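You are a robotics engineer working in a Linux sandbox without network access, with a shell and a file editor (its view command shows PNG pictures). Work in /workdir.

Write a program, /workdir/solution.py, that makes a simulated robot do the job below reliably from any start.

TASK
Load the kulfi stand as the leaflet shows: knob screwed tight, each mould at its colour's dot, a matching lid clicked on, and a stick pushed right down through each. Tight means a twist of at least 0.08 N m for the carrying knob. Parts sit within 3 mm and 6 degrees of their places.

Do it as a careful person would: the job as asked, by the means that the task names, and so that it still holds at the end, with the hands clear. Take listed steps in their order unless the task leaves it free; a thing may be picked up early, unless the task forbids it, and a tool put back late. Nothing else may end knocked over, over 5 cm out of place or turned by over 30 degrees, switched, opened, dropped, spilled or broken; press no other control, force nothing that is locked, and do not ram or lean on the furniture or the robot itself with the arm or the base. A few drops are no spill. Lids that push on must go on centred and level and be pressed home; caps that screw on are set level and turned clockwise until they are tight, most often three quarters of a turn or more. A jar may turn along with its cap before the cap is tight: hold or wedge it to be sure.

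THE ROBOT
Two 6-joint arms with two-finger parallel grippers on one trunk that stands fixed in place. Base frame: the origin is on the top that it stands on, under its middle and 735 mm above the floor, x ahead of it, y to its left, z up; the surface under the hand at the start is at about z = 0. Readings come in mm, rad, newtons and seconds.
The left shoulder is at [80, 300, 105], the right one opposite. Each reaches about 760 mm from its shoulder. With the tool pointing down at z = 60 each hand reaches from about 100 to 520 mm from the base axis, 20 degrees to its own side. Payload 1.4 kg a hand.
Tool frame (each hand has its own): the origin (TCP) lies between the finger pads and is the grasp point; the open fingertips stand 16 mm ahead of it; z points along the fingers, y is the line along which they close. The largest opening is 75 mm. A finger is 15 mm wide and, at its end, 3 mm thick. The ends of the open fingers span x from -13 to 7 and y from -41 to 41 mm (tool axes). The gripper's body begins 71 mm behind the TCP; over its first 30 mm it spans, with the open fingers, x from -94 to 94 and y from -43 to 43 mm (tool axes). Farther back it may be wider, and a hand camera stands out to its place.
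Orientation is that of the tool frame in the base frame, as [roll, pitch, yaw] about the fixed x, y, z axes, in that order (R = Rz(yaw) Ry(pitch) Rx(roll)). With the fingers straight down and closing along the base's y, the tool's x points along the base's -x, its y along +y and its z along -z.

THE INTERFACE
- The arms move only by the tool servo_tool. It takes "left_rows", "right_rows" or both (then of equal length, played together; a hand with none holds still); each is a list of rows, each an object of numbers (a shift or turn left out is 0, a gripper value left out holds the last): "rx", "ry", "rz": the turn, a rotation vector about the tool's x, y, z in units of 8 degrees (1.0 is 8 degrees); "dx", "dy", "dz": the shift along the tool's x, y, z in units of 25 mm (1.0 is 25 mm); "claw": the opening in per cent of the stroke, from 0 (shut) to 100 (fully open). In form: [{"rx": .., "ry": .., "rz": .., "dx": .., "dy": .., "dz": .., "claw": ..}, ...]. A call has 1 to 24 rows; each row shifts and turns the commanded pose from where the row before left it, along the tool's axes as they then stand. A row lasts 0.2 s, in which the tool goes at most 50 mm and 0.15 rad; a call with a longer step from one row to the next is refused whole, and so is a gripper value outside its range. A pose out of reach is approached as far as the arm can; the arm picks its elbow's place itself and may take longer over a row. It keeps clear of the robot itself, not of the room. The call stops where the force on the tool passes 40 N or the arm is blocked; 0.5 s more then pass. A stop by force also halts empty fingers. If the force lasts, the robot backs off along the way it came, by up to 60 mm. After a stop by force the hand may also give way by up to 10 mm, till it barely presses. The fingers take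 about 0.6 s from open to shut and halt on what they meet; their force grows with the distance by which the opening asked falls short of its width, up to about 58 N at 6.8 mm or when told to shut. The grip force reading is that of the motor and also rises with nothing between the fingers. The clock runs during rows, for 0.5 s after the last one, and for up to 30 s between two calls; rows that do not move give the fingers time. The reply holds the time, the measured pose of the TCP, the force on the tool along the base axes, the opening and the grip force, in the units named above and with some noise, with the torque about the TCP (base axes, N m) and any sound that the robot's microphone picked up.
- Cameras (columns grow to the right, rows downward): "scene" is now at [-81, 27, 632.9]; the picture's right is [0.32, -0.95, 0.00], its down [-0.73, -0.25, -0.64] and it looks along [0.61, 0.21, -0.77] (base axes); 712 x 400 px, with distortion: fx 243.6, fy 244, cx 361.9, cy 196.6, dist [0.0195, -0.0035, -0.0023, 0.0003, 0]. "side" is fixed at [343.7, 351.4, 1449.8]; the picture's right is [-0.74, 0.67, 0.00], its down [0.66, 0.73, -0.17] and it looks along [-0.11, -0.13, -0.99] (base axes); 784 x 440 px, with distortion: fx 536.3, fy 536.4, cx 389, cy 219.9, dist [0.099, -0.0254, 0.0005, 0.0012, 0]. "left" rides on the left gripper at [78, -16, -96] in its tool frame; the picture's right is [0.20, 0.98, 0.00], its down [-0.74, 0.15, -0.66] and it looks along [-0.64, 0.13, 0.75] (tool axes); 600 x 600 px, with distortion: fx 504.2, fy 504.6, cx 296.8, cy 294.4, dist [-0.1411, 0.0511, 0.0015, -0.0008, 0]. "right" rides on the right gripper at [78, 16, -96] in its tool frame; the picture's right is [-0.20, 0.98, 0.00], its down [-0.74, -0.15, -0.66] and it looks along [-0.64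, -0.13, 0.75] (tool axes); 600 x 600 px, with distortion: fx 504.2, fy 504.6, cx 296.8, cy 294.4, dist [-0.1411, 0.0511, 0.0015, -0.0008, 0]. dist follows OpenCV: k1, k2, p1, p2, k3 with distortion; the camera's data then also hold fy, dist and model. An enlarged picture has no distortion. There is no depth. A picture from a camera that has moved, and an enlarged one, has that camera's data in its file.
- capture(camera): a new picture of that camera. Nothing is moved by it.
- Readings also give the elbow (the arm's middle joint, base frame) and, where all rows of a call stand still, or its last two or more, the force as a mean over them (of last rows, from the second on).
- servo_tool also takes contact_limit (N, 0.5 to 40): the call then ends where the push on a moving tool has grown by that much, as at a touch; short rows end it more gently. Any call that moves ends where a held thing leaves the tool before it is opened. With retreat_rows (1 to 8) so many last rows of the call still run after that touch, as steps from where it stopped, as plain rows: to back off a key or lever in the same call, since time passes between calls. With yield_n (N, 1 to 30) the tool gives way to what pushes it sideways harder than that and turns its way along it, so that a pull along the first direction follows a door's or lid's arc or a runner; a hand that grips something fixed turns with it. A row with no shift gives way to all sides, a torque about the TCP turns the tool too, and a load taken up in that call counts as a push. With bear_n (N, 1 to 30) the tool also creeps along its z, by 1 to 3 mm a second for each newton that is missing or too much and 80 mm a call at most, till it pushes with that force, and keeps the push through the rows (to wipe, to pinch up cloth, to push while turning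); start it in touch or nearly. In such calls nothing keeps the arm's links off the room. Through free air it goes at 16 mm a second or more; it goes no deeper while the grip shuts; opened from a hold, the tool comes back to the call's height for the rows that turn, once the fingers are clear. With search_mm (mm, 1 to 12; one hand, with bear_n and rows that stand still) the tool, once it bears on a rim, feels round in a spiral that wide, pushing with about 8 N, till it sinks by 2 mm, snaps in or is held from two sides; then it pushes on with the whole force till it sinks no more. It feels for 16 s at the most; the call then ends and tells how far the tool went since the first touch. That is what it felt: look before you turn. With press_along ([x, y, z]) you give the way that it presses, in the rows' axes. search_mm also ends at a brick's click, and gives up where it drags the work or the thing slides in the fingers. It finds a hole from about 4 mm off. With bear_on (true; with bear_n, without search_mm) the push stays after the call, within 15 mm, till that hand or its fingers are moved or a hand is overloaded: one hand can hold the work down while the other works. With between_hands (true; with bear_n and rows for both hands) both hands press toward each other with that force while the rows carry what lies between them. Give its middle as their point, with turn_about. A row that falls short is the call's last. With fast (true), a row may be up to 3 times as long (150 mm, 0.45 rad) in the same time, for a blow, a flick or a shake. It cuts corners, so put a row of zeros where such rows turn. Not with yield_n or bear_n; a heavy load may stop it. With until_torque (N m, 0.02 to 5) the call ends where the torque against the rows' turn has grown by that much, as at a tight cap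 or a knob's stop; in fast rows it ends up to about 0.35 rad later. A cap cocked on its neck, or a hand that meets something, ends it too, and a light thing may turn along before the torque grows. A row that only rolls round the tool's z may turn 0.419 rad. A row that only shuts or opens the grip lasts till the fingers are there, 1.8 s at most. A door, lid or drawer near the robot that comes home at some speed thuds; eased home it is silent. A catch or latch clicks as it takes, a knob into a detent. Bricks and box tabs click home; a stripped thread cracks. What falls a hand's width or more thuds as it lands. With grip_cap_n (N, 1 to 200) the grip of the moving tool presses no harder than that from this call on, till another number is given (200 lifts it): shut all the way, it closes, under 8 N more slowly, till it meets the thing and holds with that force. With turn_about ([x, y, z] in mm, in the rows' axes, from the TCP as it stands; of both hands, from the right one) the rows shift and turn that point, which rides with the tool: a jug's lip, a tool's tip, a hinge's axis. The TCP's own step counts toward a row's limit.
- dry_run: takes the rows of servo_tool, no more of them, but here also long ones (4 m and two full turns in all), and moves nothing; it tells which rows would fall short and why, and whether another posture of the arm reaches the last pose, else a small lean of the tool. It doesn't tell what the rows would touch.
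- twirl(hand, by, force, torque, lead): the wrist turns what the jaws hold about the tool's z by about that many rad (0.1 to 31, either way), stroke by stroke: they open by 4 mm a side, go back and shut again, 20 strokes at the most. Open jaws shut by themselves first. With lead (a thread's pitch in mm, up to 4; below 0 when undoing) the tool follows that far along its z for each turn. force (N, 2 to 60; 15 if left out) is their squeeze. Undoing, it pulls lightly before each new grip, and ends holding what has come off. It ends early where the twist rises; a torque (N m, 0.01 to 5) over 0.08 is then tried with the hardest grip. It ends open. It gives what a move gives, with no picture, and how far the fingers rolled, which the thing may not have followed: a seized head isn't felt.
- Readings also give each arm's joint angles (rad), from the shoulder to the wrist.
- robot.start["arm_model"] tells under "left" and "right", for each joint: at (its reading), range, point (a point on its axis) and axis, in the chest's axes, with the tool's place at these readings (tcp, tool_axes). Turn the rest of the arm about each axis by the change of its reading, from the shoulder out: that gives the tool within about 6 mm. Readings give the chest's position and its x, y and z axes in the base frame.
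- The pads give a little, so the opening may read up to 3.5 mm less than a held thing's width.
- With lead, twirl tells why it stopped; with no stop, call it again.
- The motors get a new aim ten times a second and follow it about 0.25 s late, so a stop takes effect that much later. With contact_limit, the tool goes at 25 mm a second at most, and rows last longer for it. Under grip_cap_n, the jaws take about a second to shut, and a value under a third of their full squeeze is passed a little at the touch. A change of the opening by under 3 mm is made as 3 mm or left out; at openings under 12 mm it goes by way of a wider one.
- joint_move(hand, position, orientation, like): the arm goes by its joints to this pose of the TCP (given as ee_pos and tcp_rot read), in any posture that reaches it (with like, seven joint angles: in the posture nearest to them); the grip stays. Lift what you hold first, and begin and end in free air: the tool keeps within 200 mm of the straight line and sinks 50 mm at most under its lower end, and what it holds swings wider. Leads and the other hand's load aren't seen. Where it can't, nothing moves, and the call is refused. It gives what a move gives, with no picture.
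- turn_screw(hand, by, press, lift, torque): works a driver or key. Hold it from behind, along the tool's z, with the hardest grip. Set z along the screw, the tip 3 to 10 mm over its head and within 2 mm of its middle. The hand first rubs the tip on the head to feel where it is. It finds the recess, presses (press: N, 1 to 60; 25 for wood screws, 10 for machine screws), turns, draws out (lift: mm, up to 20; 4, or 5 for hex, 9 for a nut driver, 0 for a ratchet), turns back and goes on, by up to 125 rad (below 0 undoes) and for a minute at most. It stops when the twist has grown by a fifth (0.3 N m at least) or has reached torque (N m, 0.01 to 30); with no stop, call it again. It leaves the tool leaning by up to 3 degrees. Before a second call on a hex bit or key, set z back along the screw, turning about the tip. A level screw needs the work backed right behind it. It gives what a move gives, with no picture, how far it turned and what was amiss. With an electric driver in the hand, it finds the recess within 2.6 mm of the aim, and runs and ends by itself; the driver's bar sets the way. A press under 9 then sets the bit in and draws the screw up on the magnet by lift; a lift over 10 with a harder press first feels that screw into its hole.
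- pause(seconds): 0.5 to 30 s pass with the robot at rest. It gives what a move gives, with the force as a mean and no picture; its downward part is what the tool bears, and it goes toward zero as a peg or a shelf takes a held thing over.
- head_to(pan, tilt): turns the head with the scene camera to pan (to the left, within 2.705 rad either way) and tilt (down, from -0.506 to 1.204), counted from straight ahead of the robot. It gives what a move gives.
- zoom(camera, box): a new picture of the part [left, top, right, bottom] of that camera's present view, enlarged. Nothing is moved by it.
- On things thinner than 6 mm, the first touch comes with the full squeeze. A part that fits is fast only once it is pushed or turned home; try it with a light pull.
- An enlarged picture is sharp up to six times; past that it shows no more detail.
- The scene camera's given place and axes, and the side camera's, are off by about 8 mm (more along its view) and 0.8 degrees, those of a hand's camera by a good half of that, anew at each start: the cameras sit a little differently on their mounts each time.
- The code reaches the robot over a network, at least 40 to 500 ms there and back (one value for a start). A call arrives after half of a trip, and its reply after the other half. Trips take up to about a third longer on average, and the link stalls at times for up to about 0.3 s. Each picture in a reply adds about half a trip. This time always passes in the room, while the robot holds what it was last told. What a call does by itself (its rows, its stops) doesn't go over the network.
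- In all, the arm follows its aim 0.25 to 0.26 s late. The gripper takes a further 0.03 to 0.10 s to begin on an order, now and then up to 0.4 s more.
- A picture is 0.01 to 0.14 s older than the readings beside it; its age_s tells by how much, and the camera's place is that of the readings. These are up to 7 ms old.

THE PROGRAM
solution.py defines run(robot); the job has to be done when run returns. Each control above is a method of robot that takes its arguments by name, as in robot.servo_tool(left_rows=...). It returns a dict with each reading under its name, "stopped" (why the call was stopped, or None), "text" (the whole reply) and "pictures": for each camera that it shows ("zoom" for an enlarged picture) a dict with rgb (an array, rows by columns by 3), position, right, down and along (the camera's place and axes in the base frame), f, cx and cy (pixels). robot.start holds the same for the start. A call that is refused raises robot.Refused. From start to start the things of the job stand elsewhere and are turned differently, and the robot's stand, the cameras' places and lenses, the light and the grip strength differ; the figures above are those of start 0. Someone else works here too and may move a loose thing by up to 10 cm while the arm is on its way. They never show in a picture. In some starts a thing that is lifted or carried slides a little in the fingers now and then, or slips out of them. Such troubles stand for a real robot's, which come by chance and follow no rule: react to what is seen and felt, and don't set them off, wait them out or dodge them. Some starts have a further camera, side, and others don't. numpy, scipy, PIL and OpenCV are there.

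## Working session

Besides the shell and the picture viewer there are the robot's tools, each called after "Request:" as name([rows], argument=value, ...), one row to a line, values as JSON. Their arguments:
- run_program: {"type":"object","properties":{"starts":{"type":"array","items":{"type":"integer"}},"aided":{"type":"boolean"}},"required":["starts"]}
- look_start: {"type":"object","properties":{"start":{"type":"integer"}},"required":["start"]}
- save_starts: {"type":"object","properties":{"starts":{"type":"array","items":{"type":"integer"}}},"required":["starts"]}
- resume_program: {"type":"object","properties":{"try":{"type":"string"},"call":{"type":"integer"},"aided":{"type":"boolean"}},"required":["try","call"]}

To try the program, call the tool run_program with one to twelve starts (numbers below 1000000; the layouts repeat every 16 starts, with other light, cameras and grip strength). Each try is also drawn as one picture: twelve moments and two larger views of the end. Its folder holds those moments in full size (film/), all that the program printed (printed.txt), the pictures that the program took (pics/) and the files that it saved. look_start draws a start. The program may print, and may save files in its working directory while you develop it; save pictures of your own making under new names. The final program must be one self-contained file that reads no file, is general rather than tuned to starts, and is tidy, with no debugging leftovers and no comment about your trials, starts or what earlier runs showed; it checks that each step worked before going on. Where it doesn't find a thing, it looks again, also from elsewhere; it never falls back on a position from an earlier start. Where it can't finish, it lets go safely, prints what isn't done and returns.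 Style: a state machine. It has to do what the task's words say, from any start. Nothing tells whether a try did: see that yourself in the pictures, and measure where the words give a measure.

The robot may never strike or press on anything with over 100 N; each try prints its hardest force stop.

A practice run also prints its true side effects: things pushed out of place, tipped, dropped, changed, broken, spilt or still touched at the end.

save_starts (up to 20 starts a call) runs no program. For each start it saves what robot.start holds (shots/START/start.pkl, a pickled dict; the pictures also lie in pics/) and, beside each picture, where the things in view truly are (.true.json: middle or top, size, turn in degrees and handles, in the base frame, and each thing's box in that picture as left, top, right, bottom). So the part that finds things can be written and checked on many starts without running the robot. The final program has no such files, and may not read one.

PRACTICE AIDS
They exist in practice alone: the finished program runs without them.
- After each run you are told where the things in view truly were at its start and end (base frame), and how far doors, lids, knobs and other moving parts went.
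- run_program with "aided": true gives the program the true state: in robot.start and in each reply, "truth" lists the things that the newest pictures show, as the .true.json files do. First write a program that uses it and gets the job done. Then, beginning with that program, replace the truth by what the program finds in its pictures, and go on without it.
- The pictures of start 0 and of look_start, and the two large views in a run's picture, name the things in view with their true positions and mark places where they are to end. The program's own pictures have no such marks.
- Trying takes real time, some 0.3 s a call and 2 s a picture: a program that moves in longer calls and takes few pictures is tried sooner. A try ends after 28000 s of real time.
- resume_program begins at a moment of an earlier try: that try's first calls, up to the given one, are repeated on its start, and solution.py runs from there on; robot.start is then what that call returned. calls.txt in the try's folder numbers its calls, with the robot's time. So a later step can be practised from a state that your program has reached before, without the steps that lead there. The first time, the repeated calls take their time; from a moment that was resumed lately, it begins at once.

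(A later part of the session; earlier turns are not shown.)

```bash
cd /workdir && cat src/e_arm.py
```

```text
# ---------------------------------------------------------------- cameras and arms

def enlarge(robot, camera, start, direction, half_angle):
    """An enlarged picture about a direction that is given in the camera's axes."""
    picture = start["pictures"][camera]
    size = np.array(picture["rgb"].shape[1::-1], float)
    half = np.clip(half_angle * picture["f"] / size[1], 1 / 12, 0.5) * size
    middle = direction[:2] / max(direction[2], 1e-3) * picture["f"] + [picture["cx"], picture["cy"]]
    middle = np.clip(middle, half, size - half)
    box = [float(value) for value in (*(middle - half), *(middle + half))]
    return robot.zoom(camera=camera, box=box)["pictures"]["zoom"]


class Head:
    """The scene camera. errors holds the turn and the shift by which it is off its stated pose."""

    SPREAD = np.r_[np.full(3, 0.8 * DEG), np.full(3, 8.0)]

    def __init__(self, robot):
        self.robot, self.errors, self.balance = robot, np.zeros(6), np.ones(3)
        self.stated = camera_pose(robot.start["pictures"]["scene"])

    @staticmethod
    def camera(stated, errors):
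        return stated[0] + errors[3:], stated[1] @ turn(errors[:3])

    def correct(self, errors):
        self.errors = errors

    def look(self, point, size):
        eye, frame = self.camera(self.stated, self.errors)
        direction = (point - eye) @ frame
        picture = enlarge(self.robot, "scene", self.robot.start, direction, size / 2 / direction[2])
        self.stated = camera_pose(picture)
        view = View(picture, *self.camera(self.stated, self.errors), self.balance)
        view.source = self, self.stated
        return view


def hand_spheres(opening):
    """Centres and radii of spheres that cover the gripper and its camera, in the tool frame."""
    spheres = []
    for z in (14.5, 10, 4, -3, -11, -20, -29, -39, -50, -62):
        back, front, thick = (np.interp(z, FINGER_Z, edge) for edge in (FINGER_BACK, FINGER_FRONT, FINGER_THICK))
        r = min(thick / 2, 9)
        for x in np.linspace(back + r, front - r, 2 + int((front - back) / (6 + 2 * r))):
            for y in {r, thick - r}:
                spheres += [(x, side * (opening / 2 + y), z, r) for side in (-1, 1)]
    spheres += [(x, y, -82, 13) for x in np.linspace(-84, 0, 6) for y in np.linspace(-35, 35, 5)]
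    spheres += [(-46, 0, z, 34) for z in (-115, -140)] + [(-82, 0, -103, 16)]
    spheres += [(x, 0, -123 + 0.16 * x, 14) for x in (0, 20, 40, 60)]
    spheres = np.array(spheres)
    return spheres[:, :3], spheres[:, 3]


class Arm:
    """An arm with its hand camera.

    errors holds the six joints' offsets from their readings, the turn and the shift of the
    camera on its mount, and the shift of the arm's foot. Postures and poses here are the
    true ones, with these applied.
    """

    SPREAD = np.r_[np.array([0.7, 0.7, 1, 2.5, 2, 2, 0.4, 0.4, 0.4]) * DEG, 3, 3, 5, 11, 1.5, 1.5]
    STROKE = 75.0
    FOOT = np.array([6.0, 72, 38])      # half sizes of the core of the arm's foot

    def __init__(self, robot, hand, room):
        self.robot, self.hand, self.room = robot, hand, room
        model, chest = robot.start["arm_model"][hand], np.array(robot.start["chest position"])
        self.stated, self.chain = Chain(model, chest), Chain(model, chest)
        eye, frame = camera_pose(robot.start["pictures"][hand])
        tool = Pose(model["tcp"] + chest, Rotation.from_matrix(np.array(model["tool_axes"]).T).as_matrix())
        self.mount = Pose(tool.local(eye), tool.frame.T @ frame)
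        self.errors, self.balance = np.zeros(15), np.ones(3)
        self.other = self.load = self.grip = self.hold = None
        self.barred = []        # postures where the robot would not go on, to spare itself
        self.random = np.random.default_rng(0)
        self.read(robot.start)

    # What it is and sees

    def read(self, reply):
        self.reply, self.opening = reply, reply[f"{self.hand}_opening"]
        self.reading = self.chain.angles(reply[f"{self.hand}_joint angles"])
        frame = Rotation.from_euler("xyz", reply[f"{self.hand}_tcp_rot"]).as_matrix()
        finer = self.stated.inverse(np.array(reply[f"{self.hand}_ee_pos"]), frame)
        if np.abs(finer - self.reading).max() < 0.02:
            self.reading = finer
        if self.load:
            self.load.pose = carried(self.hold, *self.pose)

    @property
    def posture(self):
        return self.reading + self.errors[:6]

    @property
    def pose(self):
        return self.chain.forward(self.posture)

    def lens(self, errors):
        return Pose(self.mount.origin + errors[9:12], self.mount.frame @ turn(errors[6:9]))

    def camera(self, reading, errors):
        pose = carried(self.lens(errors), *self.stated.forward(reading + errors[:6]))
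        return pose.origin + errors[12:], pose.frame

    def correct(self, errors):
        self.errors, self.chain.base = errors, self.stated.base + errors[12:]

    def look(self, point, size):
        """A picture from the hand that spans size mm about the point."""
        eye, frame = self.camera(self.reading, self.errors)
        direction = (point - eye) @ frame
        picture = enlarge(self.robot, self.hand, self.robot.start, direction, size / 2 / max(direction[2], 1))
        eye, frame = camera_pose(picture)
        axes = frame @ self.mount.frame.T
        self.reading = self.stated.inverse(eye - axes @ self.mount.origin, axes)
        tool, lens, opening = Pose(*self.pose), self.lens(self.errors).origin, self.opening
        view = View(picture, *self.camera(self.reading, self.errors), self.balance,
                    hides=lambda points: behind_fingers(tool.local(points), lens, opening))
        view.source = self, self.reading
        return view

    # Where it can go

    def postures(self, tcp, frame):
        """The postures for these poses, and how far each is from a joint's limit.

        Where the wrist cannot bend quite far enough, the tool leans outward a little, and
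        the slack is negative by that lean. It is -inf for poses out of reach.
        """
        q, ease = self.chain.inverse(tcp, frame), 0.0
        outward = np.cross(heading(np.nan_to_num(q[..., 0])), UP)
        for _ in range(2):
            ease = np.clip(ease + np.nan_to_num(q[..., 3] - self.errors[3] - self.chain.high[3] + 0.015), 0, 6 * DEG)
            q = self.chain.inverse(tcp, turn(outward * ease[..., None]) @ frame)
        slack = self.chain.slack(q - self.errors[:6])
        return np.nan_to_num(q), np.where(slack < -0.005, -np.inf, np.where(ease > 0, -ease, slack))

    def bones(self, q):
        """Centres of spheres of 42 mm that cover the wrist and the forearm."""
        joints = self.chain.joints(q)
        forearm = [joints[..., 1:2, :] * share + joints[..., 2:3, :] * (1 - share) for share in (0.25, 0.5)]
        return np.concatenate([joints[..., 2:, :]] + forearm, -2)

    def clearance(self, q, opening, ignore=(), with_load=True, floor=BOARD):
        """The least gap between this arm with its load and anything else, for each posture.

        floor is the height of the surface under the fingertips.
        """
        centres, radii = hand_spheres(opening)
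        centres, radii = np.vstack([centres, self.mount.origin + [7, 0, -9]]), np.r_[radii, 22]
        if self.load:
            ignore = (*ignore, self.load)
            if with_load:
                hull = self.hold.world(self.load.shape.hull)
                centres, radii = np.vstack([centres, hull]), np.r_[radii, np.ones(len(hull))]
        tcp, frame = self.chain.forward(q)
        hand = tcp[:, None] + centres @ frame.transpose(0, 2, 1)
        bones = self.bones(q)
        points, sizes = np.concatenate([hand, bones], 1), np.r_[radii, np.full(bones.shape[1], 42)]
        free = np.minimum(self.room.distance(points, ignore, 66.0), self.room.fence(points))
        floors = np.r_[np.where(centres[:, 2] > -35, floor, BOARD), np.full(bones.shape[1], BOARD)]
        free = np.minimum(free, points[..., 2] - floors + 3)
        for centre in (*self.other.bones(self.other.posture), self.other.pose[0] + 50 * UP):
            free = np.minimum(free, np.linalg.norm(points - centre, axis=-1) - 110)
        shoulder, elbow = self.chain.joints(q)[:, :2, None].transpose(1, 0, 2, 3)
        upper = elbow - shoulder
        share = (((hand - shoulder) * upper).sum(-1) / (upper * upper).sum(-1)).clip(0, 1)[..., None]
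        own = np.linalg.norm([hand - shoulder - share * upper, (np.abs(hand - self.chain.base) - self.FOOT).clip(0)], axis=-1)
        free[:, :len(radii)] = np.minimum(free[:, :len(radii)], own.min(0) - 38)
        return np.min([(free - sizes).min(1)] + [self.effort(q, barred) / 3 - 12 for barred in self.barred], 0)

    def sight(self, tcp, frame, point, ignore=()):
        """How freely the camera sees the point from each pose, in mm."""
        eyes = tcp + frame @ self.mount.origin
        rays = point + (eyes - point)[:, None] * np.linspace(0.15, 1, 24)[:, None]
        return np.minimum(self.room.distance(rays, (*ignore, self.load)), self.room.fence(rays)).min(1)

    @staticmethod
    def effort(a, b):
        """Roughly how far the hand moves between two postures, in mm."""
        return np.linalg.norm((a - b) * [330, 330, 330, 200, 200, 110], axis=-1)

    def route(self, goal, opening, margin=10.0):
        """Postures that lead to the goal on straight lines in joint space, clear of everything."""
        start = self.posture
        ends = np.array([start, goal])
        room_at_ends = self.clearance(ends, opening)

        def passable(a, b):
            line = np.linspace(a, b, 3 + int(self.effort(a, b) / 9))
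            needed = np.minimum(room_at_ends - 0.7 + self.effort(line[:, None], ends) / 15, margin).min(1)
            return all((self.clearance(line[part], opening) > needed[part]).all()
                       for part in (slice(1, None, 4), slice(None)))

        if passable(start, goal):
            return [goal]
        tcp, frame = self.chain.forward(ends)
        share = self.random.choice([0, 0, 0.25, 0.5, 0.75, 1, 1], (500, 1))
        between, axes = self.chain.forward(start + share * (goal - start))
        scale = self.random.uniform(0, 1, (500, 1))
        places = between + self.random.normal(0, 70, (500, 3)) * scale ** 2 * [1, 1, 0]
        places[:, 2] += self.random.uniform(10, 150, 500)
        outward = np.cross(unit((places - self.chain.base) * [1, 1, 0]), UP)
        vias, slack = self.postures(places, turn(outward * scale * 25 * DEG) @ axes)
        vias = vias[slack > 0.03]
        vias = vias[self.clearance(vias, opening) > margin]
        vias = vias[np.argsort(self.effort(start, vias) + self.effort(vias, goal))][:140]
        near_start, near_goal = [], []
        for via in vias:
            leaves, arrives = passable(start, via), passable(via, goal)
            if leaves and arrives:
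                return [via, goal]
            pairs = [(via, b) for b in near_goal] * leaves + [(a, via) for a in near_start] * arrives
            for a, b in sorted(pairs, key=lambda pair: -min(self.chain.forward(np.array(pair))[0][:, 2]))[:3]:
                if passable(a, b):
                    return [a, b, goal]
            near_start += [via] * leaves
            near_goal += [via] * arrives
        if margin > 5:
            return self.route(goal, opening, 4.0)
        raise Trouble(f"the {self.hand} arm finds no free way")

    # How it moves

    def rows(self, postures, step, arc=0.12):
        """Rows of at most step mm and arc rad that lead through the postures, gently at both ends."""
        corners = np.vstack([self.posture, postures]) - self.errors[:6]
        line = np.vstack([np.linspace(a, b, 30) for a, b in zip(corners, corners[1:])])
        tcp, frame = self.chain.forward(line)
        lengths = np.maximum(np.linalg.norm(np.diff(tcp, axis=0), axis=1) / step,
                             angle_between(frame[1:], frame[:-1]) / arc)
        along = np.r_[0, np.cumsum(lengths + 1e-9)]
        count = int(np.ceil(along[-1]))
        marks = np.r_[0, np.arange(count) + 0.5, count] if count > 1 else np.array([0, 1])
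        line = np.column_stack([np.interp(marks * along[-1] / count, along, joint) for joint in line.T])
        tcp, frame = self.chain.forward(line)
        shifts = np.einsum("ni,nij->nj", np.diff(tcp, axis=0), frame[:-1]) / 25
        turns = Rotation.from_matrix(frame[:-1].transpose(0, 2, 1) @ frame[1:]).as_rotvec() / (8 * DEG)
        return [dict(zip(("dx", "dy", "dz", "rx", "ry", "rz"), map(float, row)))
                for row in np.hstack([shifts, turns])]

    def allows(self, tcp, frame):
        """Ask the robot whether it would go to a pose near by and a little beyond, or would stop short of itself."""
        goal = self.postures(tcp + 3 * unit(self.chain.base - tcp), frame)[0]
        if "would meet the robot" in self.robot.dry_run(**{f"{self.hand}_rows": self.rows([goal], 40, 0.5)})["text"]:
            self.barred.append(goal)
            return False
        return True

    def servo(self, rows, **options):
        """Play the rows; returns why they were stopped, or None."""
        for first in range(0, len(rows), 24):
            self.read(self.robot.servo_tool(**{f"{self.hand}_rows": rows[first:first + 24]}, **options))
            stopped = self.reply["stopped"]
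            self.check_load(wait="left the tool" in (stopped or ""))
            if "would meet the robot" in self.reply["text"]:
                self.barred.append(self.posture)
                raise Trouble(f"the {self.hand} arm comes too near the robot itself")
            if stopped:
                return stopped
        return None

    def check_load(self, wait):
        """Notice that the fingers have shut on nothing."""
        if self.load and wait:
            self.read(self.robot.pause(seconds=1.5))
        if self.load and self.opening < 0.6 * self.load.shape.radius:
            part, self.load = self.load, None
            part.lose()
            raise Trouble(f"the {part} slipped out of the fingers")

    def travel(self, goal, opening=None):
        """Go to a posture round all obstacles; an empty hand takes the opening on its way."""
        for via in self.route(goal, max(self.opening, opening or 0)):
            rows = self.rows([via], 22 if self.load else 32)
            if opening:
                rows[0]["claw"] = 100 * opening / self.STROKE
            if self.servo(rows):
                raise Trouble(f"the {self.hand} arm was stopped on its way")

    def slide(self, tcp, frame, step=15.0, arc=0.12, **options):
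        """Go straight to a pose; returns why the move was stopped, or None."""
        here, axes = self.pose
        rotation = Rotation.from_matrix(frame @ axes.T).as_rotvec()
        shares = np.linspace(0, 1, 7 + int(np.linalg.norm(rotation) / 0.1))[1:, None]
        line, slack = self.postures(here + shares * (tcp - here), turn(shares * rotation) @ axes)
        if slack.min() == -np.inf:
            raise Trouble(f"the {self.hand} arm cannot reach")
        return self.servo(self.rows(line, step, arc), **options)

    def creep(self, tcp, frame, touch=22):
        """Go slowly to a pose unless something is in the way; returns how far it fell short.

        Friction in the joints can pass for a touch, so a stop counts only when it recurs.
        """
        for attempt in range(4):
            before = self.pose[0]
            stopped = self.slide(tcp, frame, 5.0, contact_limit=touch)
            if not stopped or (attempt and np.linalg.norm(self.pose[0] - before) < 1.5):
                break
        return float(np.linalg.norm(tcp - self.pose[0]))

    def settle(self, tcp, frame, within=0.7):
        """Go to a pose near by, and correct what the soft joints leave of the way."""
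        tip = self.hold.origin if self.load else np.array([0, 0, 12.0])
        goal, slack = self.postures(tcp, frame)
        if slack > -np.inf:
            eased = self.chain.forward(goal)[1]
            tcp, frame = tcp + (frame - eased) @ tip, eased
        misses = []
        for _ in range(7):
            here, axes = self.pose
            off = tcp + frame @ tip - here - axes @ tip
            misses.append(np.linalg.norm(off))
            if len(misses) > 2 and misses[-1] > max(4, 0.7 * misses[-3]):
                self.ease_off(unit(off))
                raise Trouble(f"something is in the way of the {self.hand} hand")
            LOG('settle', off, angle_between(frame, axes) / DEG)  #dev
            if np.hypot(off[0], off[1]) < within and abs(off[2]) < 2 * within and angle_between(frame, axes) < 1.2 * DEG:
                return
            self.nudge(tcp, frame)

    def nudge(self, tcp, frame):
        """One step toward a pose near by; a short step is taken only in part, since it tends to overshoot."""
        here, axes = self.pose
        share = 1.0 if np.linalg.norm(tcp - here) > 3 else 0.8
        rotation = Rotation.from_matrix(frame @ axes.T).as_rotvec()
        if self.slide(here + share * (tcp - here), turn(share * rotation) @ axes, 8.0):
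            raise Trouble(f"the {self.hand} arm was stopped")

    def push(self, direction, force, **options):
        """Press in a direction with this force and ease off again; returns whether something snapped."""
        way = [float(value) for value in direction @ self.pose[1]]
        self.servo([{"dz": 0.0}] * 8, bear_n=force, press_along=way, **options)
        heard = self.reply["text"].partition("heard:")[2]
        self.ease_off(direction)
        return "snap" in heard or "click" in heard

    def ease_off(self, direction):
        """End the push of the soft joints: a stop at a touch brings their aim back to where the tool is."""
        step = dict(zip(("dx", "dy", "dz"), map(float, direction @ self.pose[1] * 1.5 / 25)))
        self.servo([step] * 4, contact_limit=0.5)

    def jaws(self, opening, **options):
        self.servo([{"claw": 100 * min(opening / self.STROKE, 1)}], **options)
```

```bash
cd /workdir && cat src/a_head.py src/b_kin.py src/d_room.py src/f_cal.py
```

```text
"""Load the kulfi stand: knob, moulds, lids and sticks, in the leaflet's order.

Both arms are first calibrated against the stand with their hand cameras. The left hand
brings moulds and lids to a free spot of the table, and the right hand fits them.
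Every part is measured by fitting its outline to a picture: before it is taken, while it
is held, and after it is let go. Lengths are in mm and angles in rad, in the base frame.
"""
from dataclasses import dataclass, replace
from itertools import product

import cv2
import numpy as np
from scipy.optimize import least_squares
from scipy.spatial.transform import Rotation

UP = np.array([0.0, 0.0, 1.0])
DEG = np.pi / 180
FLAVOURS = ["pink", "green", "orange"]
# Hue and its leeway in degrees, the least saturation and the least brightness.
TINTS = {"pink": (335, 34, 0.09, 0.1), "green": (108, 46, 0.08, 0.1), "orange": (29, 21, 0.22, 0.1),
         "full pink": (338, 24, 0.38, 0.25), "full green": (106, 28, 0.36, 0.15), "full orange": (25, 14, 0.62, 0.33),
         "wood": (34, 18, 0.22, 0.2), "table": (210, 30, 0.06, 0.1)}
GREY = np.array([1.02, 1.0, 0.96])      # the boards' colour, by which the cameras are balanced

BOARD = 12.0            # top of the two boards
HOLDER = 42.0           # top of the mould rack and of the stick block
DECK = 63.0             # the stand's plate with the dots and rings
POST_TOP = 141.8        # end of the stand's threaded stud
KNOB_SEAT = 130.3       # shoulder that the knob is screwed down on
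MOULD_SEAT = 18.0       # foot of a mould in the stand
LID_SEAT = 80.0         # a lid's lower edge over the foot of its mould
STICK_SEAT = 25.5       # a stick's lower end over the foot of its mould
DOT_CIRCLE = 29.0
RING_CIRCLE = 66.0
POST = 6                # the knob's place, numbered after the six rings


class Trouble(Exception):
    """A step did not work; the job goes on after a fresh look."""


# ---------------------------------------------------------------- geometry

def unit(v):
    return v / np.linalg.norm(v, axis=-1, keepdims=True)


def turn(vector):
    return Rotation.from_rotvec(np.reshape(vector, (-1, 3))).as_matrix().reshape(np.shape(vector) + (3,))


def heading(angle):
    """Level unit vectors at these azimuths."""
    return np.stack([np.cos(angle), np.sin(angle), np.zeros_like(angle)], -1)


def lean(axis):
    """The angle between an axis and the vertical."""
    return float(np.arccos(np.clip(axis[2], -1, 1)))


def swing(a, b):
    """The shortest rotation that takes direction a to direction b."""
    normal = np.cross(a, b)
    size = np.linalg.norm(normal)
    if size < 1e-9:
        return np.eye(3) if a @ b > 0 else np.diag([1.0, -1.0, -1.0])
    return turn(normal / size * np.arctan2(size, a @ b))


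def tool_frame(azimuth, tilt):
    """Tool axes with a level closing line and fingers that lean by tilt toward the azimuth."""
    azimuth, tilt = np.broadcast_arrays(np.asarray(azimuth, float), np.asarray(tilt, float))
    ahead, sin, cos = heading(azimuth), np.sin(tilt)[..., None], np.cos(tilt)[..., None]
    x, z = -ahead * cos - UP * sin, ahead * sin - UP * cos
    return np.stack([x, np.cross(z, x), z], -1)


def angle_between(a, b):
    """The angle of the rotation between two sets of axes."""
    return np.arccos(np.clip(((a * b).sum((-2, -1)) - 1) / 2, -1, 1))


def gap(a, b):
    """The level distance between two points."""
    return float(np.hypot(a[0] - b[0], a[1] - b[1]))


# ---------------------------------------------------------------- kinematics

class Chain:
    """The six joints of an arm as turns about z, y, y, y, x and z from a square posture."""

    JOINTS = [0, 1, 3, 4, 5, 6]
    SQUARE = np.array([0, 0, 1, 1, 1, 0]) * np.pi / 2
    AXES = np.eye(3)[[2, 1, 1, 1, 0, 2]]
    TOOL = np.diag([-1.0, 1.0, -1.0])

    def __init__(self, model, chest):
        points = np.array(model["point"])[self.JOINTS] + chest
        axes = unit(np.array(model["axis"])[self.JOINTS])
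        tcp = np.array(model["tcp"]) + chest
        for i, change in enumerate(self.SQUARE - np.array(model["at"])[self.JOINTS]):
            rotation = turn(axes[i] * change)
            tcp = rotation @ (tcp - points[i]) + points[i]
            points[i + 1:] = (points[i + 1:] - points[i]) @ rotation.T + points[i]
            axes[i + 1:] = axes[i + 1:] @ rotation.T
        self.signs = np.sign((axes * self.AXES).sum(1))
        limits = self.angles(np.array(model["range"]).T)
        self.low, self.high = limits.min(0), limits.max(0)
        self.base = points[0] * [1, 1, 0]
        wrist = np.array([points[5, 0], self.base[1], points[4, 2]])
        self.hand = self.TOOL @ (tcp - wrist)
        # The joints in the arm's plane, as complex numbers: outward + 1j * upward.
        plane = [complex(p[0] - self.base[0], p[2]) for p in (*points[1:4], wrist)]
        self.shoulder, self.links = plane[0], np.diff(plane)

    def angles(self, readings):
        return (np.asarray(readings)[..., self.JOINTS] - self.SQUARE) * self.signs

    def forward(self, q):
        """The TCP and tool axes for one posture or an array of postures."""
        q = np.asarray(q)
        frame = np.eye(3)
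        for axis, angle in zip((0, 1, 4, 5), (q[..., 0], q[..., 1:4].sum(-1), q[..., 4], q[..., 5])):
            frame = frame @ turn(angle[..., None] * self.AXES[axis])
        frame = frame @ self.TOOL
        return self.joints(q)[..., 3, :] + frame @ self.hand, frame

    def joints(self, q):
        """Shoulder, elbow, the wrist's two joints, and the far end of the wrist's motor."""
        links = np.r_[self.links, 55.0] * np.exp(-1j * np.cumsum(q[..., 1:4], -1)[..., [0, 1, 2, 2]])
        plane = self.shoulder + np.cumsum(np.concatenate([0 * links[..., :1], links], -1), -1)
        return self.base + heading(q[..., :1]) * plane.real[..., None] + UP * plane.imag[..., None]

    def inverse(self, tcp, frame):
        """The elbow-up posture for each pose; NaN where the arm is too short."""
        wrist = tcp - frame @ self.hand - self.base
        yaw = np.arctan2(wrist[..., 1], wrist[..., 0])
        m = turn(-yaw[..., None] * UP) @ frame @ self.TOOL
        pitch = np.arctan2(m[..., 0, 2], m[..., 2, 2])
        reach = (np.hypot(wrist[..., 0], wrist[..., 1]) + 1j * wrist[..., 2]
                 - self.links[2] * np.exp(-1j * pitch) - self.shoulder)
        upper, fore = np.abs(self.links[:2])
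        with np.errstate(invalid="ignore"):
            bend = np.arccos((np.abs(reach) ** 2 - upper ** 2 - fore ** 2) / (2 * upper * fore))
        elbow = bend + np.angle(self.links[1] / self.links[0])
        shoulder = np.angle((self.links[0] + self.links[1] * np.exp(-1j * elbow)) * reach.conj())
        return np.stack([yaw, shoulder, elbow, pitch - shoulder - elbow,
                         np.arcsin(np.clip(-m[..., 1, 2], -1, 1)),
                         np.arctan2(m[..., 1, 0], m[..., 1, 1])], -1)

    def slack(self, q):
        """How far each posture is from the nearest joint limit; negative beyond it."""
        return np.nan_to_num(np.minimum(q - self.low, self.high - q), nan=-9).min(-1)


# ---------------------------------------------------------------- the room

@dataclass(eq=False)
class Part:
    shape: Turned
    colour: str
    pose: Pose
    ring: int = None        # the ring that it stands in or over
    done: bool = False      # fitted and checked
    lost: bool = False      # not where it was last seen
    home: bool = False      # felt or heard to go home
    setbacks: int = 0       # how often a step with it has failed

    def lose(self):
        self.ring, self.done, self.lost, self.home = None, False, True, False

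    def __str__(self):
        return f"{self.colour} {self.shape.name}" if self.colour in FLAVOURS else self.shape.name


@dataclass(eq=False)
class Box:
    low: np.ndarray
    high: np.ndarray


class Room:
    """What is known of the table: the stand, the parts, and what else the hands must keep off."""

    CELL = 2.0
    CORNER = np.array([0.0, -560.0])

    def __init__(self):
        self.stand = None
        self.parts = []
        self.holders = []       # the mould rack and the stick block
        self.leaflet = np.inf, 0.0      # x of its foot, y of its near end
        self.basket = np.inf    # y of its near rim
        self.bare = np.zeros((280, 610), bool)

    def all(self, shape):
        return [part for part in self.parts if part.shape is shape]

    def in_ring(self, shape, ring):
        return next((part for part in self.all(shape) if part.ring == ring), None)

    def seat(self, shape, ring):
        """Where a part of this shape belongs."""
        if shape is KNOB:
            return Pose(self.stand.at(KNOB_SEAT - DECK), self.stand.frame)
        if shape is MOULD:
            return Pose(self.stand.world(STAND.rings[ring] + UP * (MOULD_SEAT - DECK)), self.stand.frame)
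        if shape is LID:
            top, depth = self.in_ring(MOULD, ring).pose.at(MOULD.height), MOULD.height - LID_SEAT
        else:
            top, depth = self.in_ring(LID, ring).pose.at(LID.height), LID_SEAT + LID.height - STICK_SEAT
        return Pose(top - self.stand.axis * depth, self.stand.frame)

    def offset(self, part):
        """How far the top of a fitted part is aside of its place and above it, and how far it leans."""
        seat = self.seat(part.shape, part.ring)
        x, y, z = seat.local(part.pose.at(part.shape.height))
        return np.hypot(x, y), z - part.shape.height, lean(part.pose.axis @ seat.frame)

    def sits(self, part, leeway=0.0):
        """Whether a fitted part is down in its place, as far as a picture can tell; its seat centres it."""
        aside, above, leaning = self.offset(part)
        return aside < 4.5 + leeway and -4 - leeway < above < 2.6 + leeway and leaning < (5 + leeway) * DEG

    def shift_stand(self, common, own=()):
        """Move the stand and what is fitted in it by a common rigid motion, or each by its own."""
        def moved(thing, pose):
            move = own[thing] if thing in own else common
            return carried(pose, move.origin, move.frame)

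        self.stand = moved(STAND, self.stand)
        for part in self.parts:
            if part.done:
                part.pose = moved(part, part.pose)

    def cells(self):
        x, y = np.indices(self.bare.shape) * self.CELL + self.CORNER[:, None, None]
        return np.dstack([x, y, 0 * x])

    def note_table(self, view):
        """Mark where the view shows the bare table top."""
        blue = view.paint("table", self.cells()) > 0.6
        self.bare |= cv2.erode(blue.astype(np.uint8), np.ones((3, 3), np.uint8)) > 0

    def elbow_room(self, points):
        """How far the bare table top reaches round each point; parts that rest on it don't count."""
        bare, cells = self.bare.copy(), self.cells()
        for part in self.parts:
            if part.pose.world(part.shape.hull)[:, 2].min() < BOARD / 2 and not part.lost:
                bare |= np.linalg.norm(cells - part.pose.world(part.shape.middle), axis=-1) < 34
        reach = cv2.distanceTransform(bare.astype(np.uint8), cv2.DIST_L2, 5) * self.CELL
        return sample(reach, (points[..., 1::-1] - self.CORNER[::-1]) / self.CELL)

    def note_fixtures(self):
        """Place the holders round their parts, the leaflet behind them and the basket beside them."""
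        self.holders = []
        for shape, rim in ((MOULD, [33, 33, 0]), (STICK, [23, 24, 0])):
            feet = [p.pose.origin * [1, 1, 0] for p in self.all(shape) if lean(p.pose.axis) < 10 * DEG]
            feet = [foot for foot in feet if gap(foot, np.median(feet, 0)) < 130]
            if feet:
                self.holders.append(Box(np.min(feet, 0) - rim, np.max(feet, 0) + rim + UP * HOLDER))
                if shape is MOULD and len(feet) > 3:
                    self.basket = np.max(feet, 0)[1] + 70
        places = np.array([p.pose.origin for p in self.all(MOULD) + self.all(LID)] + [np.zeros(3)])
        self.leaflet = max(places[:, 0].max() + 35, self.stand.origin[0] + 123), self.stand.origin[1] + 285

    def distance(self, points, ignore=(), beyond=40.0):
        """How far the points are from the nearest thing on the table; at most beyond."""
        flat = points.reshape(-1, 3)
        nearest = np.full(len(flat), beyond)
        low = np.flatnonzero(flat[:, 2] < KNOB_SEAT + 45 + beyond)
        x, y, z = flat[low].T
        things = [(part.shape, part.pose) for part in self.parts if part not in ignore and not part.lost]
        for shape, pose in things + [(STAND, self.stand)] * (self.stand is not None and STAND not in ignore):
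            ends, reach = np.array([pose.origin, pose.at(shape.height)]), shape.radius + beyond
            (x0, y0, _), (x1, y1, z1) = ends.min(0) - reach, ends.max(0) + reach
            near = low[(x > x0) & (x < x1) & (y > y0) & (y < y1) & (z < z1)]
            nearest[near] = np.minimum(nearest[near], shape.distance(*pose.local(flat[near]).T))
        for box in self.holders:
            if box not in ignore:
                nearest[low] = np.minimum(nearest[low], np.maximum(box.low - flat[low], flat[low] - box.high).max(1))
        return nearest.reshape(points.shape[:-1])

    def fence(self, points):
        """How far the points are from the leaflet, the basket, the trunk and the table's far side."""
        x, y, z = np.moveaxis(points, -1, 0)
        foot, end = self.leaflet
        leaflet = np.maximum(np.maximum((foot + 0.27 * z - x) * 0.96, end - y), z - 300)
        return np.min([leaflet, np.maximum(self.basket - y, z - 100), np.hypot(x, y) - 55, foot + 170 - x], 0)

    def cover(self, *ignore, below=-np.inf):
        """A test for points that are too low, or that things other than the ignored ones hide."""
        def hidden(points, eye):
            rays = points[:, None] + unit(eye - points)[:, None] * np.arange(1.0, 170, 4.5)[:, None]
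            return (self.distance(rays, ignore, 0.0) < -0.7).any(1) | (points[:, 2] < below)
        return hidden


# ---------------------------------------------------------------- calibration

class Calibration:
    """Finds the errors of both arms and of the head from sightings of things that stood still."""

    def __init__(self, room, cameras):
        self.room, self.cameras = room, cameras
        self.sightings, self.tips = [], []

    def add_fingers(self, arm):
        """Note where the hand camera sees its own open fingertips."""
        tool = Pose(*arm.pose)
        view = arm.look(tool.at(8), 100)
        view.hides = None
        pose = best_fit(view, FINGERS, tool, (4, 4, 0.1 * DEG, 0.1 * DEG))
        SHOW(view, [(FINGERS, pose)], f'fingers {tool.local(pose.origin)}', None, tool)  #dev
        if pose.support > 0.75:
            self.tips.append((arm, (pose.origin - view.eye) @ view.frame))

    def add_stand(self, view, pose):
        """Note a fit of the stand, and the camera's colour cast on the board round it."""
        self.add(view, STAND, pose)
        board = pose.world(circle(104, BOARD - DECK, 90)[0])
        colours = sample(view.rgb, view.project(board[view.shows(board)])) + 1.0
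        if len(colours) > 30:
            view.source[0].balance = GREY / np.median(colours / colours[:, 1:2], 0)

    def add(self, view, landmark, pose):
        """Note a free fit of the stand or of an upright part."""
        if landmark is not STAND and (pose.support < 0.65 or lean(pose.axis) > 6 * DEG):
            return
        point = pose.origin if landmark is STAND else pose.at(landmark.shape.height * 0.9)
        self.sightings.append((*view.source, landmark, (point - view.eye) @ view.frame, view.frame.T @ pose.frame))

    def solve(self, level_spread=20.0):
        """level_spread is how closely the parts are held to the height of the table or a board."""
        parts = list(dict.fromkeys(s[2] for s in self.sightings if s[2] is not STAND))
        spread = np.concatenate([camera.SPREAD for camera in self.cameras])
        bounds = np.cumsum([len(camera.SPREAD) for camera in self.cameras])
        stand = self.room.stand
        first = np.r_[np.concatenate([camera.errors for camera in self.cameras]) / spread,
                      stand.origin[:2], np.arctan2(stand.frame[1, 0], stand.frame[0, 0]) / DEG,
                      np.ravel([part.pose.origin for part in parts])]
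        groups = []
        for camera in self.cameras:
            own = [s for s in self.sightings if s[0] is camera]
            if own:
                states = [s[1] for s in own]
                state = np.array(states) if isinstance(camera, Arm) else tuple(map(np.array, zip(*states)))
                index = np.array([len(parts) if s[2] is STAND else parts.index(s[2]) for s in own])
                groups.append((camera, state, index, np.array([s[3] for s in own]), np.array([s[4] for s in own])))
        heights = np.array([part.shape.height * 0.9 for part in parts] + [0.0])

        def unpack(x):
            errors = dict(zip(self.cameras, np.split(x[:bounds[-1]] * spread, bounds[:-1])))
            x0, y0, yaw = x[bounds[-1]:bounds[-1] + 3]
            feet = np.vstack([x[bounds[-1] + 3:].reshape(-1, 3), [x0, y0, DECK]])
            return errors, feet, turn(UP * yaw * DEG)

        def misses(x):
            errors, feet, axes = unpack(x)
            levels = feet[:-1, 2]
            terms = [x[:bounds[-1]], (levels - np.where(levels > BOARD / 2, BOARD, 0)) / level_spread]
            for camera, state, index, seen, seen_axes in groups:
                eyes, frames = camera.camera(state, errors[camera])
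                off = np.einsum("ni,nij->nj", (feet + heights[:, None] * UP)[index] - eyes, frames) - seen
                reach = np.linalg.norm(seen, axis=1, keepdims=True)
                deep = (off * seen / reach).sum(1, keepdims=True)
                terms += [(off - deep * seen / reach) / (0.2 + 0.001 * reach), deep / (0.2 + 0.005 * reach)]
                whole = index == len(parts)
                if whole.any():
                    twist = Rotation.from_matrix(frames[whole] @ seen_axes[whole] @ axes.T).as_rotvec()
                    terms.append(twist / (0.0008 * DEG * reach[whole]))
            terms += [(arm.lens(errors[arm]).local(np.zeros(3)) - seen) / [0.2, 0.3, 0.7] for arm, seen in self.tips]
            return np.concatenate([term.ravel() for term in terms])

        def robust(x):
            terms = misses(x)
            data = terms[bounds[-1]:]
            return np.r_[terms[:bounds[-1]], data / (1 + (data / 2) ** 2) ** 0.25]

        solution = least_squares(robust, first, method="lm", max_nfev=40 * len(first))
        errors, feet, axes = unpack(solution.x)
        for camera in self.cameras:
            camera.correct(errors[camera])
        for part, foot in zip(parts, feet):
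            part.pose = upright(foot)
        self.room.stand = Pose(feet[-1], axes)
        LOG('calib n', len(self.sightings), 'rms', np.sqrt(np.mean(misses(solution.x)[bounds[-1]:] ** 2)), 'stand', feet[-1], *[np.r_[e[:9] / DEG, e[9:]].round(1) if len(e) > 6 else '' for e in errors.values()], 'levels', feet[:-1, 2].round(1))  #dev
```

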